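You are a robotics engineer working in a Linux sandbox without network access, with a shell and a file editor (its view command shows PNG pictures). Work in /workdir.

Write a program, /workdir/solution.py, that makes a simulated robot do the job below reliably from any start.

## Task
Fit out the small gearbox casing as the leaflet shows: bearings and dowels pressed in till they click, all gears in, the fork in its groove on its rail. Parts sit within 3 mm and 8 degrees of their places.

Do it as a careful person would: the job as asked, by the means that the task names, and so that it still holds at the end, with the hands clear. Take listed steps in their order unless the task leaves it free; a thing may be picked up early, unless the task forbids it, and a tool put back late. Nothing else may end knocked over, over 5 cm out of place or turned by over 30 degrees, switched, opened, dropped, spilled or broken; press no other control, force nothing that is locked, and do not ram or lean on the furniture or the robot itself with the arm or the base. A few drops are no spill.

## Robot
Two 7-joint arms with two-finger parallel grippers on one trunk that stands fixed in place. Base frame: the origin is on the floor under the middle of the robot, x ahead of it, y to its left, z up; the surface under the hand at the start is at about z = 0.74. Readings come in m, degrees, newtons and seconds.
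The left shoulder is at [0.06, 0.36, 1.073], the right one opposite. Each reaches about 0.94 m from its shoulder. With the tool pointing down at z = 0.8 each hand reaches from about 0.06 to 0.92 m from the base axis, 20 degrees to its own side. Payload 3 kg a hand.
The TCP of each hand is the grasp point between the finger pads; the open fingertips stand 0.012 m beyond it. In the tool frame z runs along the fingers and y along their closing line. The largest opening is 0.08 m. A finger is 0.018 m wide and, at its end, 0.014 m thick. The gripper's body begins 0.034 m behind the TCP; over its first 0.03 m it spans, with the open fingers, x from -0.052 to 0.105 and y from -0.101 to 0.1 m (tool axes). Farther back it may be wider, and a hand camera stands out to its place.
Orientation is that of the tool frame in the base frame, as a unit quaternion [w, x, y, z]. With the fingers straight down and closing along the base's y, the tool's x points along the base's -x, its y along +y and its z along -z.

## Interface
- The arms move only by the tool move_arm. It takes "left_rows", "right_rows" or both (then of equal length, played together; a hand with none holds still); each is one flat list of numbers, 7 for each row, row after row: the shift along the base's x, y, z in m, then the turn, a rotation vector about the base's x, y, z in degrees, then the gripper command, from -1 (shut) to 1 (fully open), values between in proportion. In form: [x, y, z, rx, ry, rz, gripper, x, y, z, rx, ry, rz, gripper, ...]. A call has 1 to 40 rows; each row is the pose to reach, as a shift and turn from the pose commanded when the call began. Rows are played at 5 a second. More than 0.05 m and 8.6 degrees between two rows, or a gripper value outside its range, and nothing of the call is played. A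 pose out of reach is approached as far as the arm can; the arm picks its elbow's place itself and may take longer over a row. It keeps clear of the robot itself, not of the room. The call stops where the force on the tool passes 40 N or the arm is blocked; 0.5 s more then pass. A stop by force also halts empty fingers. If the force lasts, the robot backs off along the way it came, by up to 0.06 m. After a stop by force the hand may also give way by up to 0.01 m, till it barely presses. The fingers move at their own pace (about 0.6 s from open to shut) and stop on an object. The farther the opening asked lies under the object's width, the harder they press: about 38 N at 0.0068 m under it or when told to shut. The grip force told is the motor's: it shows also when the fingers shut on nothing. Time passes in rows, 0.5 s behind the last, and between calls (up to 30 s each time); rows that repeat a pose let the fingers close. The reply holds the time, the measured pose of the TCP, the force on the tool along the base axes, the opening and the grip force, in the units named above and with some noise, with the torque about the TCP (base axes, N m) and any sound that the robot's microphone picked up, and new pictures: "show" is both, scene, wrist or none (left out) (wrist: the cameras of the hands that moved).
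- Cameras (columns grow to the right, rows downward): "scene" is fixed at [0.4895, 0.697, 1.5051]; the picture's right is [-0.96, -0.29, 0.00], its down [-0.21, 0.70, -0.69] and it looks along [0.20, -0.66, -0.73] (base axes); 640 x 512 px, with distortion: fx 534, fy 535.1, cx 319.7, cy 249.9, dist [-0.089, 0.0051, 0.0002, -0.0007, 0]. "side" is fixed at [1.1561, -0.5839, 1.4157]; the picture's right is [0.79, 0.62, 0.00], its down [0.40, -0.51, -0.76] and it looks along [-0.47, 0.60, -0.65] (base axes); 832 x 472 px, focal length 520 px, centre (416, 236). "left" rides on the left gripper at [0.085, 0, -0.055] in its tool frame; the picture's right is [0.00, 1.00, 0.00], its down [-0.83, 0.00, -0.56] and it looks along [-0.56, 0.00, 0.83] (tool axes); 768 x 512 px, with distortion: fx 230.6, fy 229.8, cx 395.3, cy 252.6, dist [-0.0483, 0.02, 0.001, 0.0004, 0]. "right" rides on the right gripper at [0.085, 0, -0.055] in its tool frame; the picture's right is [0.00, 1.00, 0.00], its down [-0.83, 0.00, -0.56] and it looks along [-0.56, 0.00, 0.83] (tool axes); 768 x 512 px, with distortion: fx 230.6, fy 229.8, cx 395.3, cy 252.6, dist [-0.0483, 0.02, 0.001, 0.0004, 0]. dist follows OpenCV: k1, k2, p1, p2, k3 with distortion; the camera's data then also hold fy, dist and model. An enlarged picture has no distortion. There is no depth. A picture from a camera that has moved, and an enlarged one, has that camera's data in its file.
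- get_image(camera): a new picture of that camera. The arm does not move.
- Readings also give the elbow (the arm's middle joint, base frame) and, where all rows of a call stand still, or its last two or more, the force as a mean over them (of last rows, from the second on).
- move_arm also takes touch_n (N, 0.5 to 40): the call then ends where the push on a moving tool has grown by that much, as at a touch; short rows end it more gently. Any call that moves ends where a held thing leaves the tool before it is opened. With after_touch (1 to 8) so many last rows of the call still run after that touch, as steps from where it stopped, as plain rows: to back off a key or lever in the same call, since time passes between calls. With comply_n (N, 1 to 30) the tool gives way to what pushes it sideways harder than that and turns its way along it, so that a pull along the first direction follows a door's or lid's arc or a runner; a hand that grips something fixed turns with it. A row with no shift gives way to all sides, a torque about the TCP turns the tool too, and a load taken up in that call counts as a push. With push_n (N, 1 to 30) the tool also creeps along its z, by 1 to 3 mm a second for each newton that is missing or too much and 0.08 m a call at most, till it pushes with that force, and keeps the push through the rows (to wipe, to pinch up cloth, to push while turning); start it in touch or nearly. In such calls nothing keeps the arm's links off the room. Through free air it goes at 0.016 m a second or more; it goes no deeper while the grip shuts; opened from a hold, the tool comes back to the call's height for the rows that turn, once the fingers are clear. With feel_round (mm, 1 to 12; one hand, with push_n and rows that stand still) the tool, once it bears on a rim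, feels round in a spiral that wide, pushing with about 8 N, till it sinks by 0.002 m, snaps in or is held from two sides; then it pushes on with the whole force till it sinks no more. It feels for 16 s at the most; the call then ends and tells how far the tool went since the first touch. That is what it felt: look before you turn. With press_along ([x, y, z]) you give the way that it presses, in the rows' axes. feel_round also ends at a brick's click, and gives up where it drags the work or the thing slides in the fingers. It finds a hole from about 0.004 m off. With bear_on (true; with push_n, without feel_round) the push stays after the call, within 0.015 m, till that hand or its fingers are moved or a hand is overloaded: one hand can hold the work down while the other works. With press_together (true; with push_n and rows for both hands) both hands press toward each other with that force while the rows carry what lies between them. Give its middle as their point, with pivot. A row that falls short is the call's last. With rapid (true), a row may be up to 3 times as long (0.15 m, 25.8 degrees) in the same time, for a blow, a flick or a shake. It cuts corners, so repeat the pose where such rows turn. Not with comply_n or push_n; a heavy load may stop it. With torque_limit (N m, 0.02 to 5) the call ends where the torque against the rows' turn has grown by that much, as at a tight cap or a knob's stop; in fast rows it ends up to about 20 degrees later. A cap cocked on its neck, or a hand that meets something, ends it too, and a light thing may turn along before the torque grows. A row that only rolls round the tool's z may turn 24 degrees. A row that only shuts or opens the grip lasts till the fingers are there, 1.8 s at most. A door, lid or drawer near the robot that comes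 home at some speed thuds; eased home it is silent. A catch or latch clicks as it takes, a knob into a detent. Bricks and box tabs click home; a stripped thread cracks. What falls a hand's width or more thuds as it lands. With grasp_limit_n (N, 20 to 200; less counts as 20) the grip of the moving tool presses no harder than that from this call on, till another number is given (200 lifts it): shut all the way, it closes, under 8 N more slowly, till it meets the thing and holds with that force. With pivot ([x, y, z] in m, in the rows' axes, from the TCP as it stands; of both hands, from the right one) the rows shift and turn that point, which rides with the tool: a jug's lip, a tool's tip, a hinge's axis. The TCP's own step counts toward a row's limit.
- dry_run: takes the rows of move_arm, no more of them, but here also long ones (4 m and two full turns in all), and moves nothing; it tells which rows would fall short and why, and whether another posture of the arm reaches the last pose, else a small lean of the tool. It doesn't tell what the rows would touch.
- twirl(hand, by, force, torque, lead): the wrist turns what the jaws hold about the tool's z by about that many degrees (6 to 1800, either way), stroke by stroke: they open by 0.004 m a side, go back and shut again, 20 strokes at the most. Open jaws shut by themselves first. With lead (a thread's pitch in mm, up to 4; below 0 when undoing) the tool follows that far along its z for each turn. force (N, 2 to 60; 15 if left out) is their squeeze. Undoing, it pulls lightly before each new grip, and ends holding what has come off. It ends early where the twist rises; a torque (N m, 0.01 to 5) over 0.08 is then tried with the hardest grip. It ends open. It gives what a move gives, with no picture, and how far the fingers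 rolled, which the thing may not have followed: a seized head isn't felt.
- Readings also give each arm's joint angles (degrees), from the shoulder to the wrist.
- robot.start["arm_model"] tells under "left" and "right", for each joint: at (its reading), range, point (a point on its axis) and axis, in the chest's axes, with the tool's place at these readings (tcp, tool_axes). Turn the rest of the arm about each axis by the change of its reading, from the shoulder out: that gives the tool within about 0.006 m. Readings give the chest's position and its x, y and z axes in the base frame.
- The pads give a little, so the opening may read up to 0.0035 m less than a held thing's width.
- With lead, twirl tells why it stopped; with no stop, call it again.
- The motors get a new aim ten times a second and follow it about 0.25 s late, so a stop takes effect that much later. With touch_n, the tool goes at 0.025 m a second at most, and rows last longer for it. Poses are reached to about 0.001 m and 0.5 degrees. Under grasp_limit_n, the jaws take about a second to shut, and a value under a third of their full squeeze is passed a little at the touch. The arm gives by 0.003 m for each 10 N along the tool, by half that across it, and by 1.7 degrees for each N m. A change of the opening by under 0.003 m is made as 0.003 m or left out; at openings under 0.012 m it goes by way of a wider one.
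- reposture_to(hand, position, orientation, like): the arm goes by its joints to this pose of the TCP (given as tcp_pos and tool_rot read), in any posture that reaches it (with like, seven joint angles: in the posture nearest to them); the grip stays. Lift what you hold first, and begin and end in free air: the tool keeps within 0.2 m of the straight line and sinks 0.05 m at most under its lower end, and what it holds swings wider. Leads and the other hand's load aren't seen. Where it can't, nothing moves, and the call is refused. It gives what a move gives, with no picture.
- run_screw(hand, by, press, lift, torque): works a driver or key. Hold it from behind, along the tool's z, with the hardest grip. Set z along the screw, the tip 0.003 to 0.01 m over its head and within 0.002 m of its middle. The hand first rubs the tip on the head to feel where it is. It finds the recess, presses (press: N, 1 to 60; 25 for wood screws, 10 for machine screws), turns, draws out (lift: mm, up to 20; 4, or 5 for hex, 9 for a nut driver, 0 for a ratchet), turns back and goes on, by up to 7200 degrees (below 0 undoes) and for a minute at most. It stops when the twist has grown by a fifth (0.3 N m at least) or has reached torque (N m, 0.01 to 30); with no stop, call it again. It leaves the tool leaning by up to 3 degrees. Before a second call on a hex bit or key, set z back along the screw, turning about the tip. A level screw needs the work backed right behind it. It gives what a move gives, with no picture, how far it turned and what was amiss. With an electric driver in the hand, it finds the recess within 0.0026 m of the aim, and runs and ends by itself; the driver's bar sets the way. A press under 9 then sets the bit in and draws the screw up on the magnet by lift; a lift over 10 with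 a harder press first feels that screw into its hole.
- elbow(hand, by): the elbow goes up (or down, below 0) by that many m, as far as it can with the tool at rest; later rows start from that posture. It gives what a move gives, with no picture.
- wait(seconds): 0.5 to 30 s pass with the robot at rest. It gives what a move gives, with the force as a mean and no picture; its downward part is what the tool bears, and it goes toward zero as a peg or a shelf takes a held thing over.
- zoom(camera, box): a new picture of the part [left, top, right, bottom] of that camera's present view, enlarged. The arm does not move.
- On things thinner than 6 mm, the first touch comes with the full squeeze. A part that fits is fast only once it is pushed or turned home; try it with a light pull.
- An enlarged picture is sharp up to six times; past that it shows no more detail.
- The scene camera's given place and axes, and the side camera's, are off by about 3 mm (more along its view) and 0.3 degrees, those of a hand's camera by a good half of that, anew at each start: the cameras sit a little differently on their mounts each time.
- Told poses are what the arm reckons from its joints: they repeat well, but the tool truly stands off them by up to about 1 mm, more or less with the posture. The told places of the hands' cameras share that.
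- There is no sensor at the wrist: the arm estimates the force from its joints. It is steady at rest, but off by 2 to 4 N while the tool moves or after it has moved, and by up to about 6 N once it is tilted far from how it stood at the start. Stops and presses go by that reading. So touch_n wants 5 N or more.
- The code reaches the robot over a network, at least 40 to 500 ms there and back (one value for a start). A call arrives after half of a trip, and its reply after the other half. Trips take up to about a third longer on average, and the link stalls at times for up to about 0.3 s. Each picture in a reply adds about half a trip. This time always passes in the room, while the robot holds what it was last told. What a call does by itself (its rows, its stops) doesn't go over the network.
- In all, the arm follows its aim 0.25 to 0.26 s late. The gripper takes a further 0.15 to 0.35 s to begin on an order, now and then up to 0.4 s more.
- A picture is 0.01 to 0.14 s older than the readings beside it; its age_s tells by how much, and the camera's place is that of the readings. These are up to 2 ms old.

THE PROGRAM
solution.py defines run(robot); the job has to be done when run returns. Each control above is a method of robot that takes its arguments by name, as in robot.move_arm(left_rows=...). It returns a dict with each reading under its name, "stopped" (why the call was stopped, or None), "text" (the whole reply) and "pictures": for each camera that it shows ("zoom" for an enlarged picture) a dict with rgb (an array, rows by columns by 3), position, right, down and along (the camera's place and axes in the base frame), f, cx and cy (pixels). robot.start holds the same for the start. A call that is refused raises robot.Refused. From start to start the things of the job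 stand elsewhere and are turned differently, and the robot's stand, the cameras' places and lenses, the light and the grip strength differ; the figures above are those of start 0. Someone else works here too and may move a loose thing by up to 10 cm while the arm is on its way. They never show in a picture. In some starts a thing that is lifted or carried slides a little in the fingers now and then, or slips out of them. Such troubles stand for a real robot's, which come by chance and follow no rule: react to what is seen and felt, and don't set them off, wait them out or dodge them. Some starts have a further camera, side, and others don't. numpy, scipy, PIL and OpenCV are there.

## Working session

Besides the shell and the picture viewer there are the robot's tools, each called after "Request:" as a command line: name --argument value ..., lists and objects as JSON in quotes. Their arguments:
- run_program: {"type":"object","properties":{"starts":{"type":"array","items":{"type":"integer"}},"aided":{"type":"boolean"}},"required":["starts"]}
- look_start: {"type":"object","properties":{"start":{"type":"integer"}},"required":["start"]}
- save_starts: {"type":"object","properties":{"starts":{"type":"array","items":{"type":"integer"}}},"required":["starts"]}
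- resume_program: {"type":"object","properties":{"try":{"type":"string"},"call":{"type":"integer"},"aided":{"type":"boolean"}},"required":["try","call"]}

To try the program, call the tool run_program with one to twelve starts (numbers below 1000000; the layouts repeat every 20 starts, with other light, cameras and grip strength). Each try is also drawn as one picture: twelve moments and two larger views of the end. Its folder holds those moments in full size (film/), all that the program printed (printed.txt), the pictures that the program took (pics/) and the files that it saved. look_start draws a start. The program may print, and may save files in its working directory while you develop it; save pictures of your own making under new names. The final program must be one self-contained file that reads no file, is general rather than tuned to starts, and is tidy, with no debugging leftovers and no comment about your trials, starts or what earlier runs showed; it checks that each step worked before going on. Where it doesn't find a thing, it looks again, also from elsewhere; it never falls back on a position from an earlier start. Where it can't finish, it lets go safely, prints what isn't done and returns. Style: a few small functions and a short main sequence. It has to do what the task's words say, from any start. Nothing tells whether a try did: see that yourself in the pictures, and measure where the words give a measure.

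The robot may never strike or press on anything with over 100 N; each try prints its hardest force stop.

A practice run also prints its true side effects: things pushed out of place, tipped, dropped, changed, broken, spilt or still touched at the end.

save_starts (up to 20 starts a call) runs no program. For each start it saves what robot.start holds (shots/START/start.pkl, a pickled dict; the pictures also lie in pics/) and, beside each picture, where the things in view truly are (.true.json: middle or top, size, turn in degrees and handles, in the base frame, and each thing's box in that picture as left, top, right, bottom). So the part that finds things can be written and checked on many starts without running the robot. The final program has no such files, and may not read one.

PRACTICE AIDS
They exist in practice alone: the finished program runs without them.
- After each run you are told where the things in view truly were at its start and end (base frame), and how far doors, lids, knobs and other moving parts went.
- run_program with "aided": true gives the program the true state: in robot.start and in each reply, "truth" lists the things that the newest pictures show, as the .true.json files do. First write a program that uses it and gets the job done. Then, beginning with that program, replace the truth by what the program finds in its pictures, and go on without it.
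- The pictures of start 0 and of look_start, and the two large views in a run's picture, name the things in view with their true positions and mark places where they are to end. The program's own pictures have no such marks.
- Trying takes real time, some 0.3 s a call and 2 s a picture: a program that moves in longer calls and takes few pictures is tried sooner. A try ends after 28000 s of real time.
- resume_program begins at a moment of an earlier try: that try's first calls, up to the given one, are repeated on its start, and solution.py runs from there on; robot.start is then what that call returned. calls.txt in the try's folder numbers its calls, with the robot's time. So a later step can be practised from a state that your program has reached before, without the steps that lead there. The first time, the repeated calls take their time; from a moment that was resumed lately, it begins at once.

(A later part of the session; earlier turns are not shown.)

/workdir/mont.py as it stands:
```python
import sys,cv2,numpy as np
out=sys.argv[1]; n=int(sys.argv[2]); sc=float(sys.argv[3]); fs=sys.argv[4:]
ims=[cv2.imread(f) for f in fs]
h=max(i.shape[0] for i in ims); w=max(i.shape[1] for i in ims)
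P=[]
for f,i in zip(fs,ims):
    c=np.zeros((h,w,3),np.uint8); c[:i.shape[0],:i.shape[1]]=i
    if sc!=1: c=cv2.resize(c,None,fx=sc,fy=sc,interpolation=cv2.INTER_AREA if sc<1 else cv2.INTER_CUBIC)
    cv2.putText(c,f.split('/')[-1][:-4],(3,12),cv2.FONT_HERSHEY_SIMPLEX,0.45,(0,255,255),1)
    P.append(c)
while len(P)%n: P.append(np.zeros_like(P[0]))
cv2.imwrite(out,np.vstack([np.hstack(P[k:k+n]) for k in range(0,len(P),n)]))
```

Request:
run_program --starts '[19]'

```text
start 19: the program ran to its end; ended at 28 s after 17 calls; force stops 0; side effects: none; picture: runs/003_start19/film.png
truly, at the start (base frame, m): ring magnet middle [0.412, -0.097, 0.757], turned 46.0 degrees; final drive wheel middle [0.379, 0.263, 0.787], turned 59.0 degrees; two-gear layshaft middle [0.54, 0.125, 0.791], turned -90.0 degrees; reverse gear middle [0.575, -0.22, 0.758], turned -90.0 degrees; grooved drive shaft middle [0.496, 0.285, 0.79], turned -58.0 degrees; bronze selector fork middle [0.456, -0.403, 0.751], turned 35.0 degrees; selector rail middle [0.43, 0.115, 0.797], turned -90.0 degrees; red-sealed bearing middle [0.507, -0.235, 0.758], turned -19.0 degrees; small sealed bearing middle [0.393, -0.192, 0.757], turned -17.0 degrees; small sealed bearing middle [0.443, -0.248, 0.757], turned 52.0 degrees; locating dowel middle [0.602, -0.309, 0.757], turned 63.0 degrees; locating dowel middle [0.51, -0.33, 0.757], turned -111.0 degrees; casing parts board middle [0.49, -0.05, 0.756], turned -90.0 degrees; small gearbox casing middle [0.523, -0.049, 0.785], turned -90.0 degrees; gearbox leaflet middle [0.828, -0.108, 0.873], turned -100.0 degrees
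truly, at the end (base frame, m): ring magnet middle [0.412, -0.097, 0.757], turned 46.0 degrees; final drive wheel middle [0.379, 0.263, 0.787], turned 59.0 degrees; two-gear layshaft middle [0.54, 0.125, 0.791], turned -90.0 degrees; reverse gear middle [0.575, -0.22, 0.758], turned -90.0 degrees; grooved drive shaft middle [0.496, 0.285, 0.79], turned -58.0 degrees; bronze selector fork middle [0.456, -0.403, 0.751], turned 35.0 degrees; selector rail middle [0.43, 0.115, 0.797], turned -90.0 degrees; red-sealed bearing middle [0.507, -0.235, 0.758], turned -19.0 degrees; small sealed bearing middle [0.393, -0.192, 0.757], turned -17.0 degrees; small sealed bearing middle [0.443, -0.248, 0.757], turned 52.0 degrees; locating dowel middle [0.602, -0.309, 0.757], turned 63.0 degrees; locating dowel middle [0.51, -0.33, 0.757], turned -111.0 degrees; small gearbox casing middle [0.523, -0.049, 0.785], turned -90.0 degrees; casing parts board middle [0.49, -0.05, 0.756], turned -90.0 degrees; gearbox leaflet middle [0.828, -0.108, 0.873], turned -100.0 degrees
[ 0.5828 -0.0489  0.9494] [0.0, 0.002, 1.0, 0.0] [18.0, 18.7, 13.5, 113.0, -5.7, 49.0, 34.7] None
[0.5233 0.0106 0.9503] [-0.001, 0.71, -0.704, 0.002] [12.0, 17.8, 27.9, 116.3, -11.3, 48.4, -44.1] None
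[ 0.5228 -0.1084  0.9502] [0.003, 0.708, 0.706, 0.0] [-50.5, 38.7, 83.4, 127.4, -47.6, 57.9, -208.7] None
0.0799
0.04
0.0
```

```bash
cd /workdir; ls runs; R=$(ls -d runs/*|tail -1); ls $R/pics | grep png | tr '\n' ' '; cat $R/calls.txt
```

```text
002_start14
003_start19
000_left.png 000_right.png 000_scene.png 000_side.png 004_zoom.png 005_zoom.png 006_zoom.png 009_zoom.png 010_zoom.png 011_zoom.png 014_zoom.png 015_zoom.png 016_zoom.png 018_right.png 019_right.png 021_right.png 1 2.7 s move_arm
2 5.3 s move_arm
3 5.7 s zoom
4 6.2 s zoom
5 6.8 s zoom
6 10.4 s move_arm
7 10.8 s zoom
8 11.3 s zoom
9 11.9 s zoom
10 17.9 s move_arm
11 18.2 s zoom
12 18.8 s zoom
13 19.3 s zoom
14 21.1 s move_arm
15 22.8 s move_arm
16 25.0 s move_arm
17 27.3 s move_arm
```

```bash
cd /workdir; R=runs/003_start19/pics; python3 mont.py m1.png 2 1 $R/00[4-6]_zoom.png $R/009_zoom.png $R/018_right.png $R/021_right.png
```

```text
(no output)
```

View /workdir/m1.png

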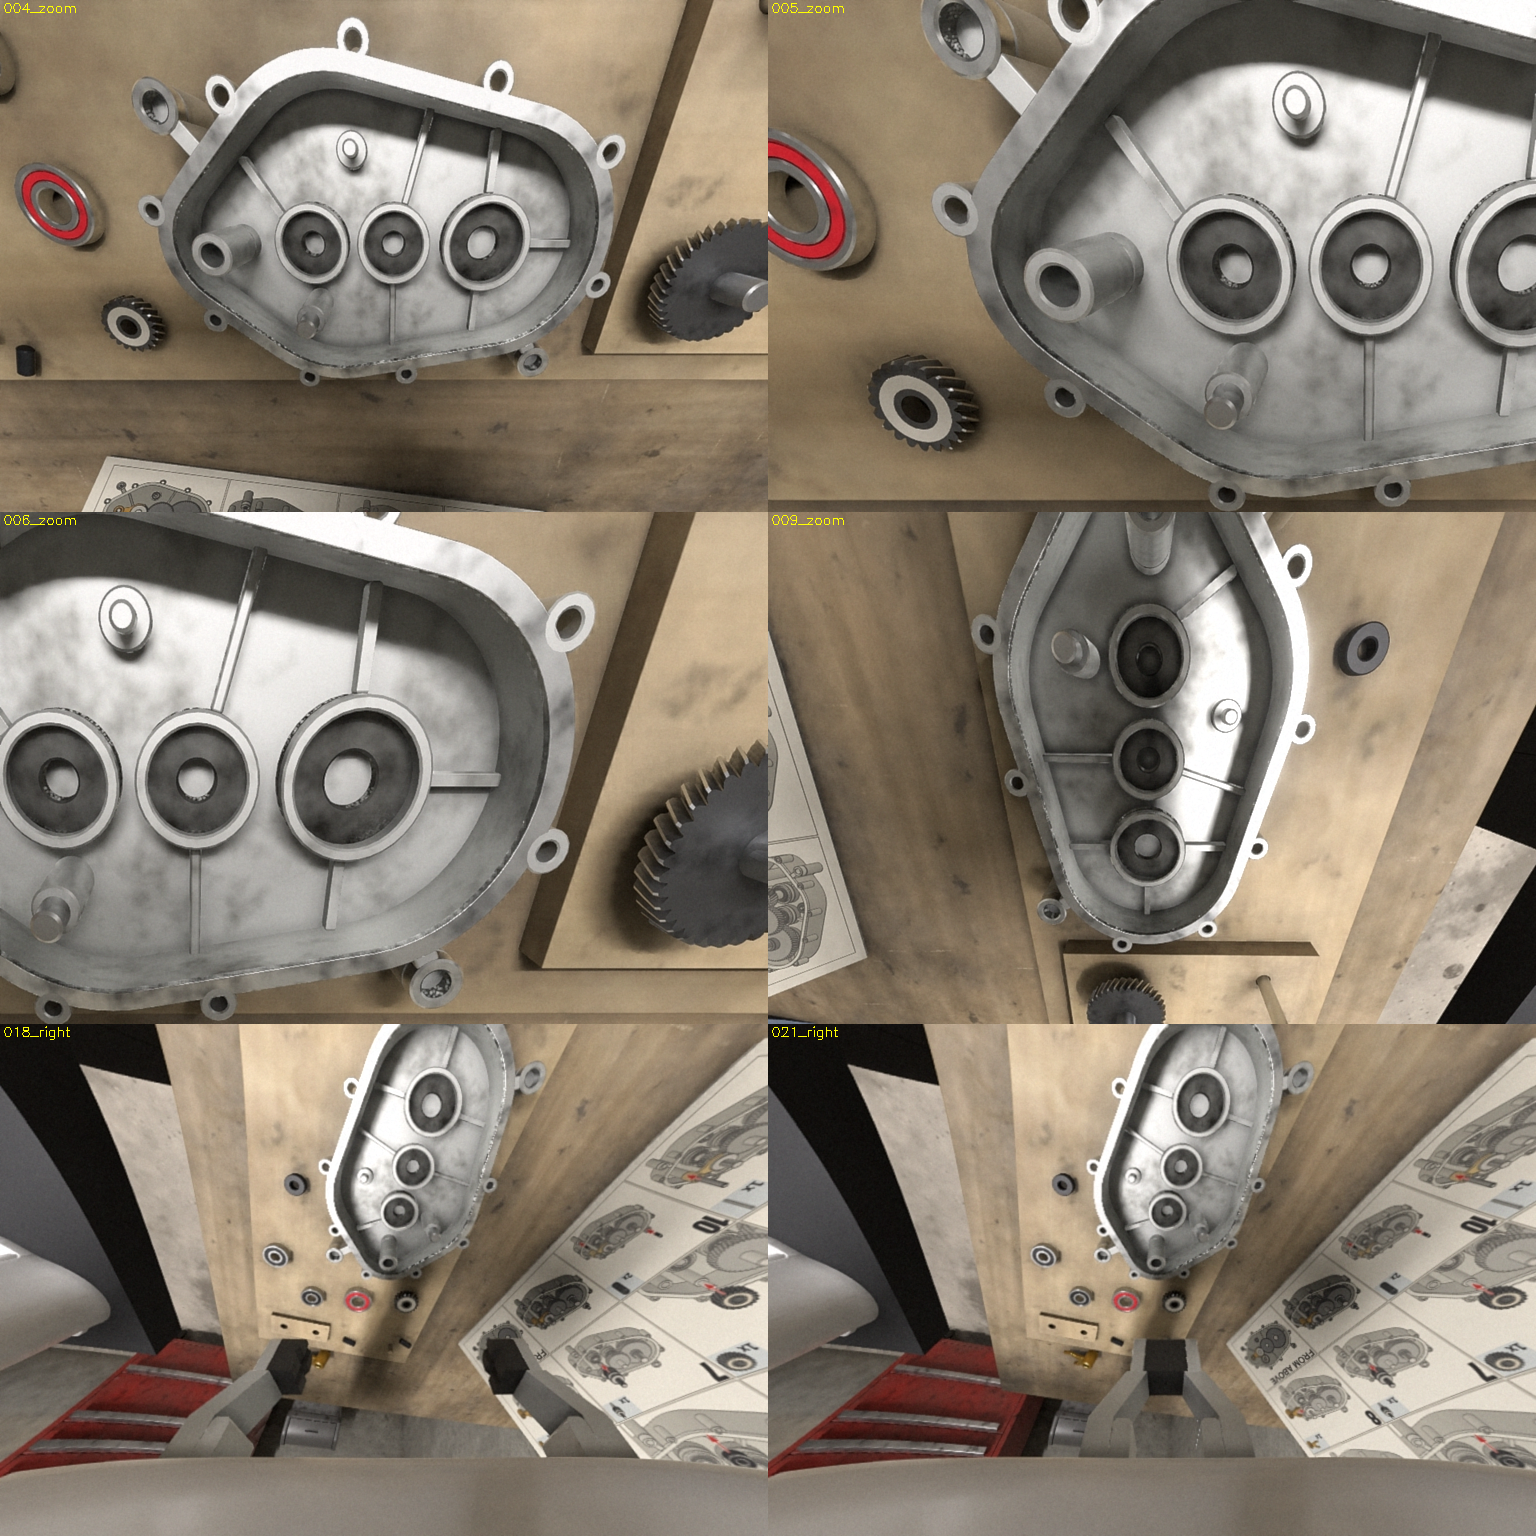

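```bash
cd /workdir; cat > dv.py <<'E'
# offline helpers
import json,cv2,numpy as np
def load(f):
    f=f.replace('.png','').replace('.json','')
    j=json.load(open(f+'.json')); p={k:(np.array(v) if isinstance(v,list) else v) for k,v in j.items()}
    p['rgb']=cv2.imread(f+'.png')[:,:,::-1].copy(); return p
def proj(p,X):
    M=np.array([p['right'],p['down'],p['along']]); q=(np.asarray(X,float)-p['position'])@M.T
    x,y=q[...,0]/q[...,2],q[...,1]/q[...,2]
    if 'dist' in p:
        k1,k2,p1,p2,k3=p['dist']; r=x*x+y*y; s=1+r*(k1+r*(k2+r*k3))
        x,y=x*s+2*p1*x*y+p2*(r+2*x*x),y*s+p1*(r+2*y*y)+2*p2*x*y
    return np.stack([p['cx']+p['f']*x,p['cy']+p.get('fy',p['f'])*y],-1)
def ray(p,uv):
    K=np.array([[p['f'],0,p['cx']],[0,p.get('fy',p['f']),p['cy']],[0,0,1]])
    xy=cv2.undistortPoints(np.array(uv,float).reshape(-1,1,2),K,p.get('dist',np.zeros(5))).reshape(-1,2)
    d=np.c_[xy,np.ones(len(xy))]@np.array([p['right'],p['down'],p['along']]); return d/np.linalg.norm(d,axis=1)[:,None]
def tri(obs):
    A=np.zeros((3,3));b=np.zeros(3)
    for p,uv in obs:
        d=ray(p,uv)[0]; P=np.eye(3)-np.outer(d,d); A+=P; b+=P@p['position']
    return np.linalg.solve(A,b)
def plane(p,O,U,V,w,h,res,grid=0.01):
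    u=(np.arange(int(w/res))*res-w/2); v=(np.arange(int(h/res))*res-h/2)
    X=np.array(O)+u[None,:,None]*np.array(U,float)+v[:,None,None]*np.array(V,float)
    uv=proj(p,X).astype(np.float32); im=cv2.remap(p['rgb'],uv[...,0],uv[...,1],cv2.INTER_CUBIC)[:,:,::-1].copy()
    if grid:
        o=im.copy()
        for k in range(-40,41):
            x=int(round((k*grid+w/2)/res)); y=int(round((k*grid+h/2)/res))
            cv2.line(o,(x,0),(x,9999),(255,255,0),1); cv2.line(o,(0,y),(9999,y),(255,255,0),1)
        im=cv2.addWeighted(im,.75,o,.25,0)
        for k in range(-40,41):
            x=int(round((k*grid+w/2)/res)); y=int(round((k*grid+h/2)/res))
            cv2.putText(im,'%d'%round(k*grid*1000),(x-8,10),0,.35,(0,255,255),1); cv2.putText(im,'%d'%round(k*grid*1000),(0,y+4),0,.35,(0,255,255),1)
    return im
E
python3 - <<'E'
from dv import *
R='runs/003_start19/pics/'
P=[load(R+'%03d_zoom'%k) for k in (4,5,6,9,10,11,14,15,16)]
a,b=P[0],P[3]
for n,u,v in [('big',(486,246),(1147-768,847-512)),('mid',(393,243),(1148-768,760-512)),('third',(311,243),(1149-768,655-512)),('magpin',(350,148),(1230-768,716-512)),('post',(307,326),(1068-768,647-512)),('dowelB',(532,361),(1051-768,910-512)),('lug',(498,78),(1257-768,848-512))]:
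    print(n,np.round((tri([(a,u),(b,v)])-[0.49,-0.05,0.74])*1000,1))
ims=[plane(p,[0.52,-0.05,0.776],[0,1,0],[1,0,0],0.28,0.19,0.0003) for p in (P[0],P[3],P[6])]+[plane(P[0],[0.52,-0.05,0.80],[0,1,0],[1,0,0],0.28,0.19,0.0003)]
cv2.imwrite('m1.png',np.vstack([np.hstack(ims[:2]),np.hstack(ims[2:])]))
E
```

```text
big [36.5 58.3 27. ]
mid [35.3  5.2 29.1]
third [ 35.2 -42.3  27.6]
magpin [ -7.5 -16.7  37.1]
post [ 67.8 -40.6  75.8]
dowelB [98.9 92.  50.4]
lug [-29.4  48.5  52.5]
```

View /workdir/m1.png

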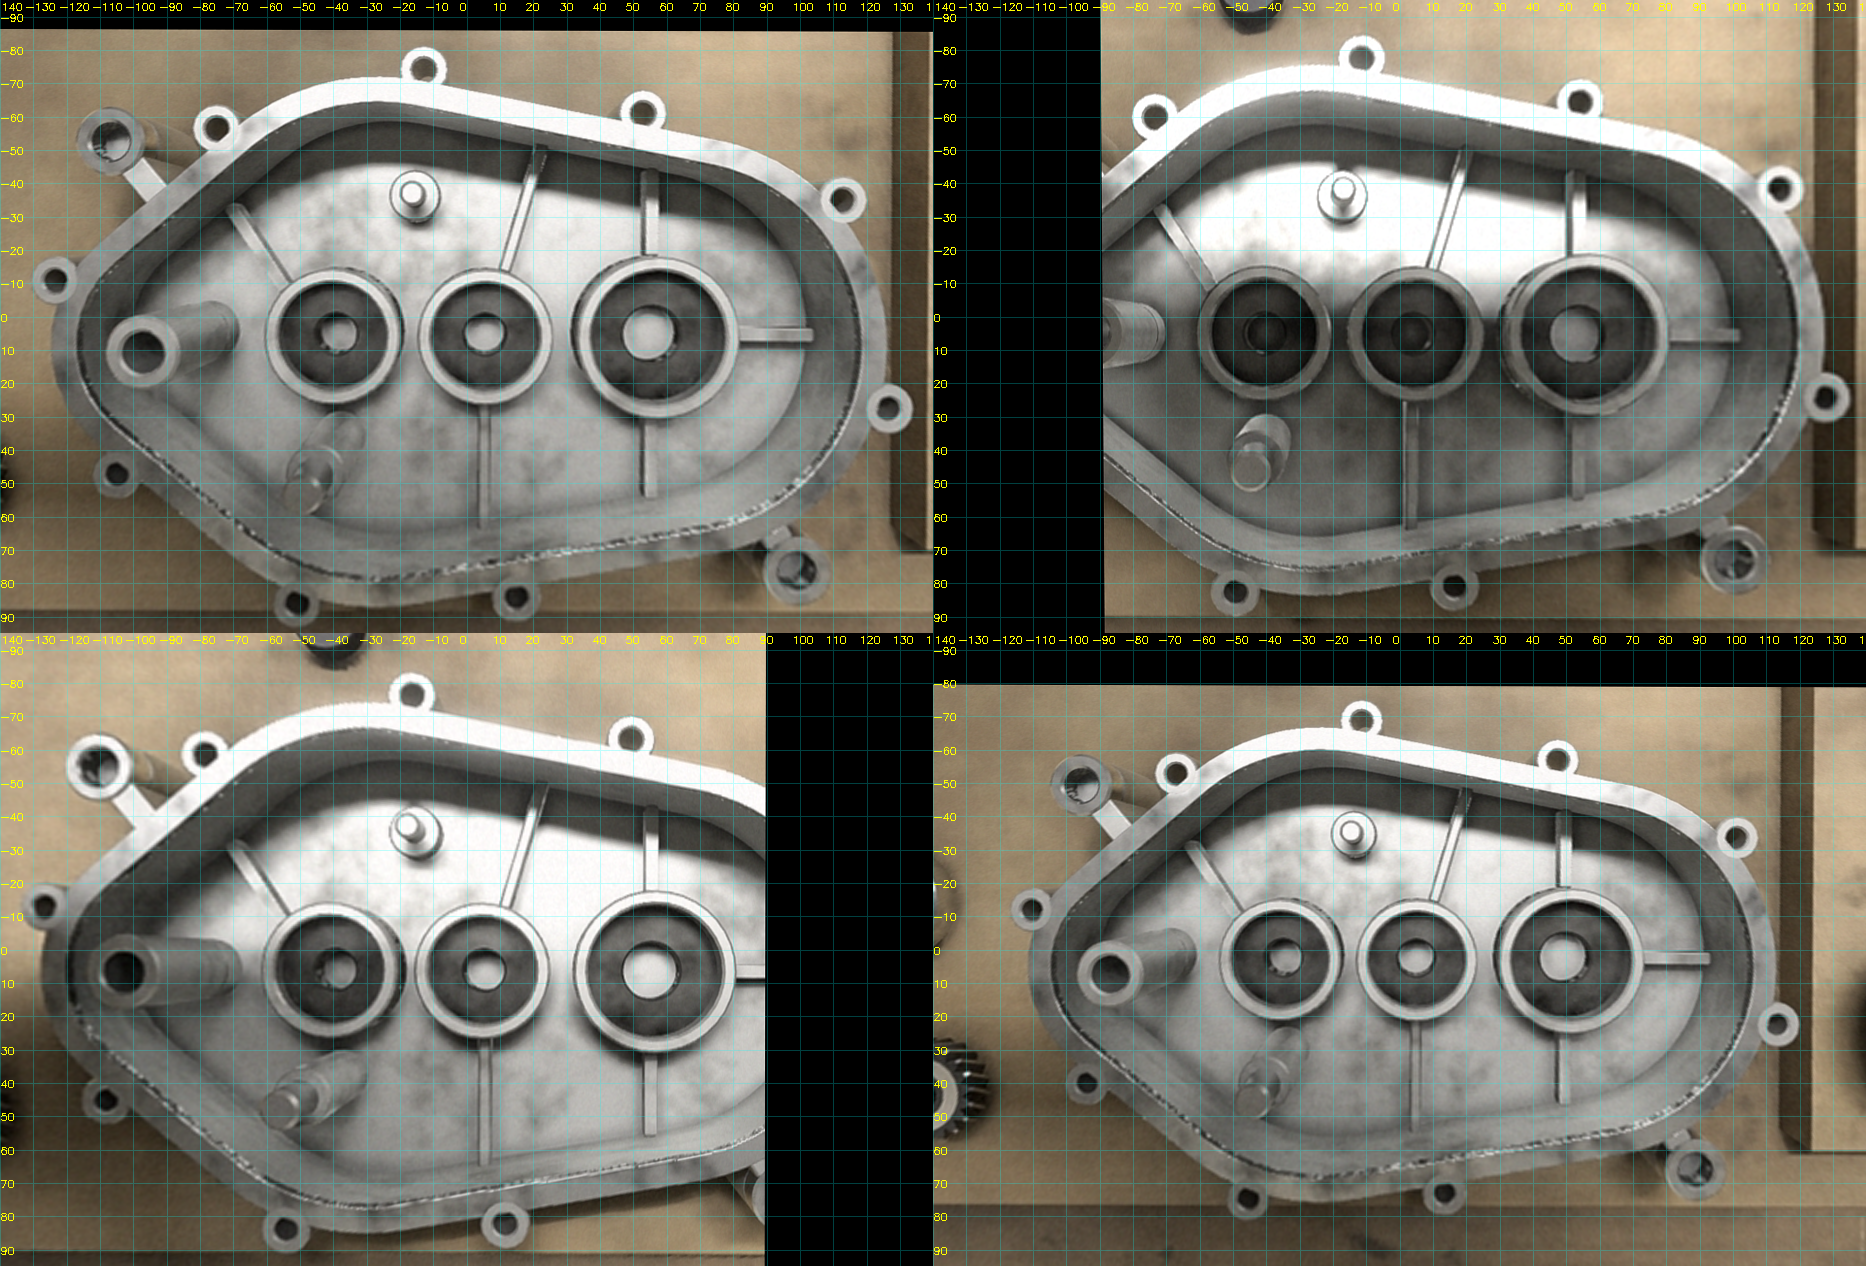

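```bash
cd /workdir; cat > lib0.py <<'E'
import numpy as np, cv2
from scipy.spatial.transform import Rotation as Rot
DOWN=np.diag([-1.,1,-1])
def rv(v): return Rot.from_rotvec(v,degrees=True).as_matrix()
def rz(d): return rv([0,0,d])
def ori(yaw,tilt=(0,0)): return rv([*tilt,0])@rz(yaw)@DOWN
def split(R,near):
    z=R[:,2]; ax=np.cross([0,0,-1.],z); s=np.linalg.norm(ax); t=ax/max(s,1e-9)*np.degrees(np.arctan2(s,-z[2]))
    Q=rv(-t)@R@DOWN; yaw=np.degrees(np.arctan2(Q[1,0],Q[0,0])); return near+(yaw-near+180)%360-180,t[:2]
def pitch(yaw,a):
    "tilt about the closing axis; a>0 lifts the camera side"
    return (rz(yaw)@[0,a,0])[:2]
class Arm:
    def __init__(s,robot,side):
        s.robot,s.side=robot,side; s.g=1; s.yaw=0; s.read(robot.start)
    def read(s,r):
        s.r=r; s.p=np.array(r[s.side+'_tcp_pos']); w,x,y,z=r[s.side+'_tool_rot']; s.R=Rot.from_quat([x,y,z,w]).as_matrix()
        s.yaw,s.tilt=split(s.R,s.yaw)
        s.F=np.array(r[s.side+'_ft_force']); s.w=r[s.side+'_grip_width']; s.q=r[s.side+'_joint angles']; return r
    def go(s,p=None,yaw=None,tilt=None,w=None,step=0.04,hold=0,**k):
        p=s.p if p is None else np.array(p,float); yaw=s.yaw if yaw is None else yaw; tilt=s.tilt if tilt is None else np.array(tilt,float)
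        if w is not None: s.g=float(np.clip(w/0.04-1,-1,1))
        if abs(yaw-s.yaw)>150: s.go((p+s.p)/2,(yaw+s.yaw)/2,(tilt+s.tilt)/2)
        d=p-s.p; n=int(max(1,np.ceil(np.linalg.norm(d)/step),np.ceil(np.hypot(yaw-s.yaw,np.linalg.norm(tilt-s.tilt))/7.5)))
        rows=[[*(d*t),*Rot.from_matrix(ori(s.yaw+(yaw-s.yaw)*t,s.tilt+(tilt-s.tilt)*t)@s.R.T).as_rotvec(degrees=True),s.g] for t in np.arange(1,n+1)/n]; rows+=[rows[-1]]*hold
        r=s.read(s.robot.move_arm(**{s.side+'_rows':[float(x) for r in rows for x in r]},**k))
        if r['stopped']: print('STOP',r['stopped'])
        return r
    def grip(s,w,n=1,**k):
        s.g=float(np.clip(w/0.04-1,-1,1)); return s.read(s.robot.move_arm(**{s.side+'_rows':[0,0,0,0,0,0,s.g]*n},**k))
    def cam(s):
        c=s.p+s.R@[0.085,0,-0.055]; M=np.array([[0,1,0],[-.8268,0,-.5625],[-.5625,0,.8268]])@s.R.T
        return c,M
    def camto(s,c,yaw,tilt=(0,0),**k): return s.go(np.array(c)-ori(yaw,tilt)@[0.085,0,-0.055],yaw,tilt,hold=1,**k)
    def zoom(s,pt,size):
        P=s.robot.start['pictures'][s.side]; c,M=s.cam(); q=M@(np.array(pt)-c)
        u,v=P['cx']+P['f']*q[0]/q[2],P['cy']+P['f']*q[1]/q[2]; h=max(size/2*P['f']/q[2],42.7)
        return s.robot.zoom(camera=s.side,box=[float(x) for x in(max(0,u-1.5*h),max(0,v-h),min(768,u+1.5*h),min(512,v+h))])['pictures']['zoom']
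    def say(s,t=''):
        print(t,'t',s.r['clock'],'p',np.round(s.p*1000,1),'yaw %.1f'%s.yaw,'tilt',np.round(s.tilt,1),'F',s.F,'w',s.w,'gf',s.r[s.side+'_grasp_force'],'q',s.q, extra(s.r))
def extra(r):
    return [l for l in r['text'].split('\n') if not l.startswith(('clock','left_','right_','chest','right joints','left joints'))]
E
cat > solution.py <<'E'
import sys; sys.path.insert(0,'/workdir')
from lib0 import *
def run(robot):
    L,R=Arm(robot,'left'),Arm(robot,'right')
    L.go([0.40,0.45,1.05],0,(0,0))
    C=np.array([0.523,-0.049,0.78])
    for yaw,off in ((0,[0,0,.17]),(0,[-.12,0,.14]),(-45,[-.10,.10,.15]),(45,[-.1,-.1,.15]),(90,[0,-.15,.15]),(135,[.09,-.09,.16]),(180,[.12,0,.16]),(180,[0,0,.2])):
        R.camto(C+off,yaw); R.say()
        R.zoom(C,0.19)
    R.go([0.45,-0.1,1.0],0,(0,0),w=0.032)
    L.camto([0.45,0.22,1.06],-90,pitch(-90,-50)); L.say()
    L.zoom([0.45,-0.1,1.04],0.2)
    R.go(yaw=90); R.say()
    L.zoom([0.45,-0.1,1.04],0.2); L.zoom([0.45,-0.1,1.01],0.06)
E
```

```text
(no output)
```

Request:
run_program --starts '[19]'

```text
start 19: the program ran to its end; ended at 44 s after 24 calls; force stops 0; side effects: none; picture: runs/004_start19/film.png
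truly, at the start (base frame, m): ring magnet middle [0.412, -0.097, 0.757], turned 46.0 degrees; final drive wheel middle [0.379, 0.263, 0.787], turned 59.0 degrees; two-gear layshaft middle [0.54, 0.125, 0.791], turned -90.0 degrees; reverse gear middle [0.575, -0.22, 0.758], turned -90.0 degrees; grooved drive shaft middle [0.496, 0.285, 0.79], turned -58.0 degrees; bronze selector fork middle [0.456, -0.403, 0.751], turned 35.0 degrees; selector rail middle [0.43, 0.115, 0.797], turned -90.0 degrees; red-sealed bearing middle [0.507, -0.235, 0.758], turned -19.0 degrees; small sealed bearing middle [0.393, -0.192, 0.757], turned -17.0 degrees; small sealed bearing middle [0.443, -0.248, 0.757], turned 52.0 degrees; locating dowel middle [0.602, -0.309, 0.757], turned 63.0 degrees; locating dowel middle [0.51, -0.33, 0.757], turned -111.0 degrees; casing parts board middle [0.49, -0.05, 0.756], turned -90.0 degrees; small gearbox casing middle [0.523, -0.049, 0.785], turned -90.0 degrees; gearbox leaflet middle [0.828, -0.108, 0.873], turned -100.0 degrees
truly, at the end (base frame, m): ring magnet middle [0.412, -0.097, 0.757], turned 46.0 degrees; final drive wheel middle [0.379, 0.263, 0.787], turned 59.0 degrees; two-gear layshaft middle [0.54, 0.125, 0.791], turned -90.0 degrees; reverse gear middle [0.575, -0.22, 0.758], turned -90.0 degrees; grooved drive shaft middle [0.496, 0.285, 0.79], turned -58.0 degrees; bronze selector fork middle [0.456, -0.403, 0.751], turned 35.0 degrees; selector rail middle [0.43, 0.115, 0.797], turned -90.0 degrees; red-sealed bearing middle [0.507, -0.235, 0.758], turned -19.0 degrees; small sealed bearing middle [0.393, -0.192, 0.757], turned -17.0 degrees; small sealed bearing middle [0.443, -0.248, 0.757], turned 52.0 degrees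; locating dowel middle [0.602, -0.309, 0.757], turned 63.0 degrees; locating dowel middle [0.51, -0.33, 0.757], turned -111.0 degrees; small gearbox casing middle [0.523, -0.049, 0.785], turned -90.0 degrees; casing parts board middle [0.49, -0.05, 0.756], turned -90.0 degrees; gearbox leaflet middle [0.828, -0.108, 0.873], turned -100.0 degrees
 t 6.6 p [607.7 -48.8 894.7] yaw -0.1 tilt [ 0.1 -0. ] F [-0.8 -1.2  0.3] w 0.0799 gf 0.0 q [19.2, 26.9, 11.0, 109.2, -7.0, 44.5, 34.3] []
 t 9.1 p [488.4 -49.6 865.5] yaw 0.2 tilt [0.1 0. ] F [ 0.8 -0.5  0.9] w 0.0799 gf 0.0 q [22.4, 16.5, 13.0, 131.7, -6.8, 32.3, 40.5] []
 t 12.1 p [483.2  -8.8 874.4] yaw -44.9 tilt [-0.3  0.4] F [ 0.9 -1.2  0.7] w 0.0799 gf 0.0 q [32.6, 18.0, 7.0, 127.0, -3.8, 35.7, 87.3] []
 t 16.1 p [483.1 -88.7 875.3] yaw 44.8 tilt [0.1 0. ] F [ 0.8 -1.7  0.4] w 0.0799 gf 0.0 q [13.9, 12.0, 18.2, 137.0, -7.0, 31.7, -7.2] []
 t 19.1 p [ 522.8 -114.3  874.8] yaw 90.2 tilt [-0.1  0.2] F [-0.5 -0.1  0.3] w 0.0799 gf 0.0 q [5.0, 15.5, 22.3, 132.4, -10.5, 33.9, -54.7] []
 t 21.9 p [552.9 -79.1 885. ] yaw 135.0 tilt [-0.  0.] F [ 0.9 -0.4  0.1] w 0.0799 gf 0.0 q [0.8, 21.4, 28.9, 123.2, -16.3, 39.0, -94.0] []
 t 25.0 p [558.4 -48.5 885.6] yaw 180.1 tilt [0.1 0. ] F [ 0.5 -3.  -1.4] w 0.0799 gf 0.1 q [-3.5, 26.4, 36.4, 118.4, -23.0, 42.0, -132.7] []
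 t 27.4 p [437.2 -49.3 924.8] yaw 180.1 tilt [ 0.2 -0.1] F [ 1.7 -0.7 -1.2] w 0.0799 gf 0.1 q [-8.9, 4.6, 48.0, 139.0, -5.5, 37.8, -136.7] []
 t 38.8 p [ 450.   123.3 1090.1] yaw -89.9 tilt [-49.8  -0.2] F [-0.2 -0.7 -2.8] w 0.0799 gf 0.1 q [64.0, -31.0, -42.1, 149.3, 40.8, 40.1, -96.0] []
 t 42.7 p [ 449.8 -100.   999.8] yaw 90.2 tilt [0.1 0.1] F [ 1.3 -1.7  2. ] w 0.0326 gf 0.1 q [-4.3, -10.2, 37.6, 139.1, 8.3, 49.3, -62.8] []
```

```bash
cd /workdir; R=$(ls -d runs/*|tail -1); python3 mont.py m1.png 3 0.8 $R/pics/*zoom.png
```

```text
(no output)
```

View /workdir/m1.png

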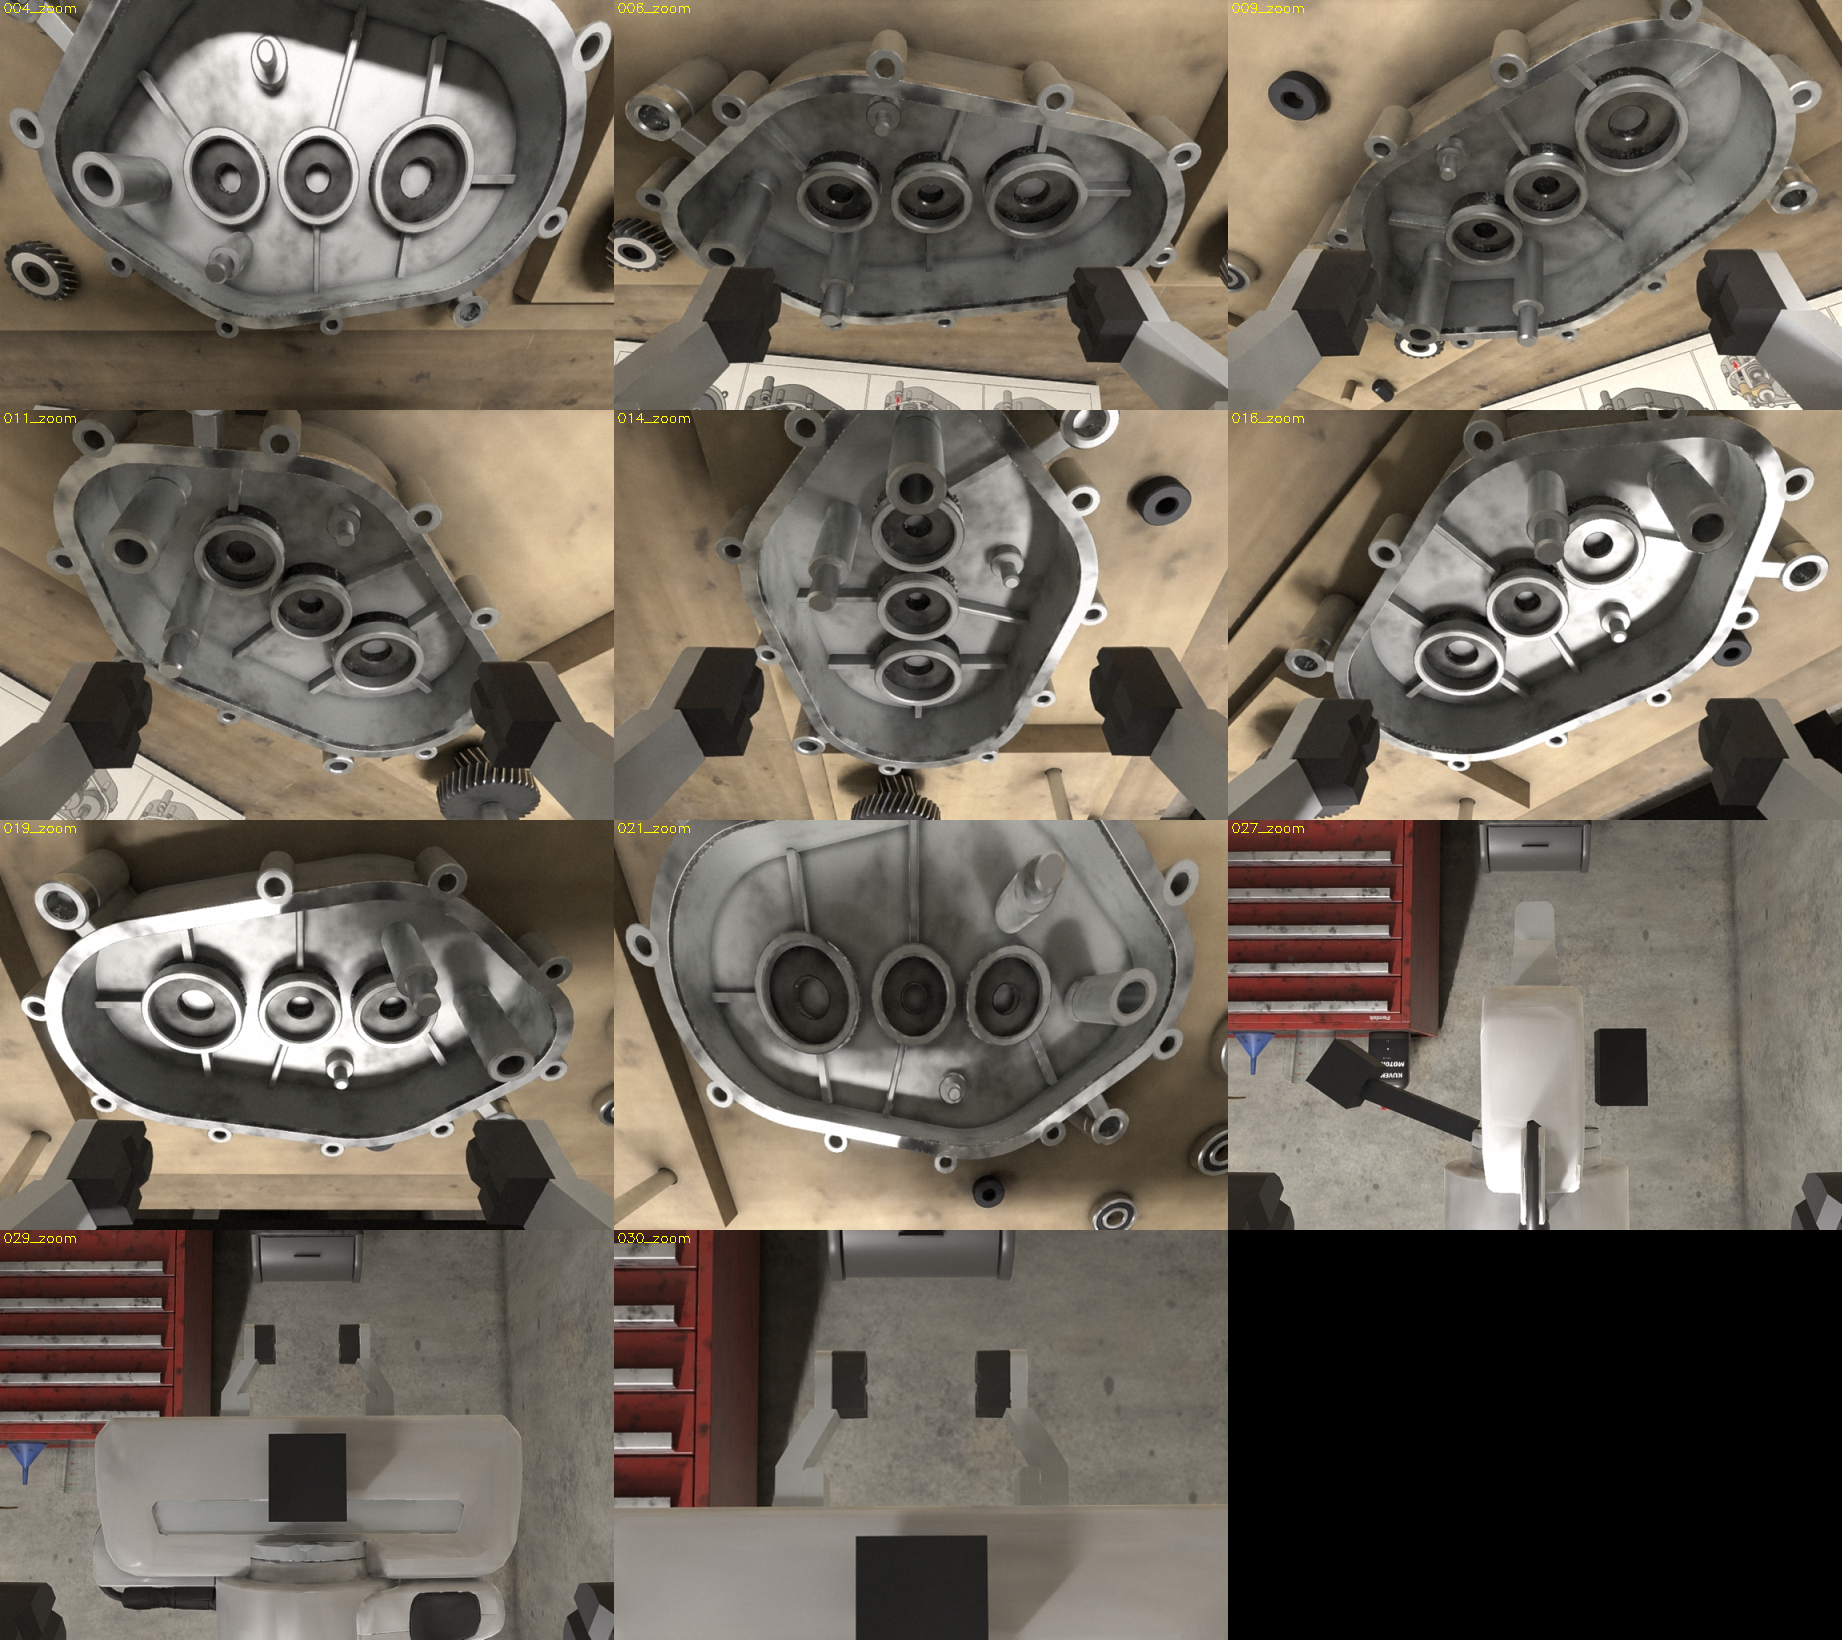

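```bash
cd /workdir; cat > ba.py <<'E'
from dv import *
import glob
from scipy.optimize import least_squares
from scipy.spatial.transform import Rotation as Rot
from scipy.ndimage import map_coordinates
def fix(p,m):
    M=np.array([p['right'],p['down'],p['along']]); q=dict(p)
    q['position']=p['position']+M.T@m[:3]/1000; M=Rot.from_rotvec(m[3:6],degrees=True).as_matrix()@M
    q['right'],q['down'],q['along']=M; return q
def prep(p):
    g=cv2.GaussianBlur(np.log(p['rgb'].astype(np.float32)+25),(0,0),0.9); p['g']=g
def search(p,uv,n,rng):
    s=np.arange(-rng-1,rng+1.01,0.5); P=uv[:,None]+s[None,:,None]*n[:,None]
    v=cv2.remap(p['g'],P[...,0].astype(np.float32),P[...,1].astype(np.float32),cv2.INTER_LINEAR)
    d=np.linalg.norm(v[:,2:]-v[:,:-2],axis=2); s=s[1:-1]
    pk=(d[:,1:-1]>=d[:,2:])&(d[:,1:-1]>=d[:,:-2]); sc=np.minimum(d[:,1:-1],0.25)*pk*np.exp(-0.5*(s[1:-1]/(0.6*rng))**2)
    k=sc.argmax(1)+1; i=np.arange(len(k)); a,b,c=d[i,k-1],d[i,k],d[i,k+1]
    off=s[k]+0.25*(a-c)/np.minimum(a-2*b+c,-1e-6)
    h,w=p['g'].shape[:2]; ok=(uv[:,0]>5)&(uv[:,0]<w-5)&(uv[:,1]>5)&(uv[:,1]<h-5)&(sc.max(1)>0.02)
    return off,np.sqrt(np.minimum(b,0.15)/0.15)*ok
if __name__=='__main__':
    P=[load(f) for f in sorted(glob.glob('runs/004_start19/pics/*zoom.png'))[:8]]+[load('runs/003_start19/pics/%03d_zoom'%k) for k in (4,5,6,9,10,11)]
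    for p in P: prep(p)
    O=np.array([490,-50,740.])
    import pickle,os,sys
    C={'big':[35,55,31,20.5,24],'mid':[35,5,31,16.5,20],'third':[35,-40,31,16.5,20],'rail':[35,-84,62,5.5,9.5],'post':[67,-40,78,4.6],'pin':[-7,-16,37,3],
       'dowA':[-20,-96,53,5.5,9],'dowB':[98,90,53,5.5,9]}
    z=53
    def back(u,v): # from rectified picture at z=60
        return [30+v*1.035,u*1.035,z,3,6.2]
    for i,(u,v) in enumerate([(-11,-69),(48,-57),(101,-34),(113,22.5),(14,73),(-45,74.5),(-93,40),(-110,-12),(-66,-53)]): C['lug%d'%i]=back(u,v)
    names=list(C); x0=np.r_[np.zeros(6),np.concatenate([C[k] for k in names])].astype(float)
    th=np.linspace(0,2*np.pi,48,endpoint=False); cs=np.c_[np.cos(th),np.sin(th),0*th]
    def pts(x):
        X=[];i=6
        for k in names:
            v=x[i:i+len(C[k])]; i+=len(v)
            for r in v[3:]: X.append((O+v[:3]+r*cs)/1000)
        return np.array(X)
    x=x0.copy()
    for rng in (9,8,7,6,5,4,3,3,2.5,2,2):
        T=[]
        for p in P:
            uv=proj(fix(p,x),pts(x)); t=np.roll(uv,-1,1)-np.roll(uv,1,1); n=np.stack([t[...,1],-t[...,0]],-1); n/=np.linalg.norm(n,axis=-1)[...,None]
            uv=uv.reshape(-1,2); n=n.reshape(-1,2); off,w=search(p,uv,n,rng); T.append((uv+off[:,None]*n,n,w))
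        def res(y):
            X=pts(y).reshape(-1,3)
            return np.r_[np.concatenate([((proj(fix(p,y),X)-t)*n).sum(1)*w for p,(t,n,w) in zip(P,T)]),0.05*(y-x0)]
        x=least_squares(res,x,loss='cauchy',f_scale=rng/3,max_nfev=6).x
    print('mount',x[:6].round(2), 'med res',np.median(np.abs(res(x))[np.abs(res(x))>0])); i=6
    for k in names: print(k,x[i:i+len(C[k])].round(2)); i+=len(C[k])
    ims=[]
    for p in P[:6]:
        im=p['rgb'][:,:,::-1].copy()
        for u in proj(fix(p,x),pts(x)).reshape(-1,2)[::2]: cv2.circle(im,tuple((u*16).astype(int)),12,(0,0,255),-1,cv2.LINE_AA,4)
        ims.append(im)
    cv2.imwrite('m1.png',np.vstack([np.hstack(ims[k:k+2]) for k in (0,2,4)])); np.save('mount19.npy',x[:6])
E
time python3 ba.py
```

```text
mount [-1.09  4.33 -6.73 -0.01 -0.14  0.12] med res 0.44525089178275123
big [35.91 56.98 36.21 19.98 24.79]
mid [35.8   4.97 37.8  16.36 20.79]
third [ 35.84 -41.35  38.03  16.15  20.68]
rail [ 36.17 -85.37  73.99   5.64   9.51]
post [ 69.91 -41.38  84.     5.02]
pin [ -7.11 -17.25  47.19   2.84]
dowA [-19.62 -97.35  61.43   7.4    7.41]
dowB [97.98 90.58 62.33  5.18  9.55]
lug0 [-40.02 -12.89  62.74   3.21   6.38]
lug1 [-28.16  47.23  62.75   3.16   3.16]
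lug2 [ -4.53 102.44  62.83   3.1    6.39]
lug3 [ 52.96 115.28  62.75   3.07   6.66]
lug4 [105.42  13.12  62.44   3.09   6.61]
lug5 [107.17 -47.48  62.31   3.08   6.66]
lug6 [ 71.79 -97.23  62.38   3.09   6.62]
lug7 [  18.31 -114.2    62.59    3.1     6.34]
lug8 [-23.62 -69.79  62.59   3.16   6.45]
real	0m31.303s
user	0m49.408s
sys	0m1.337s
```

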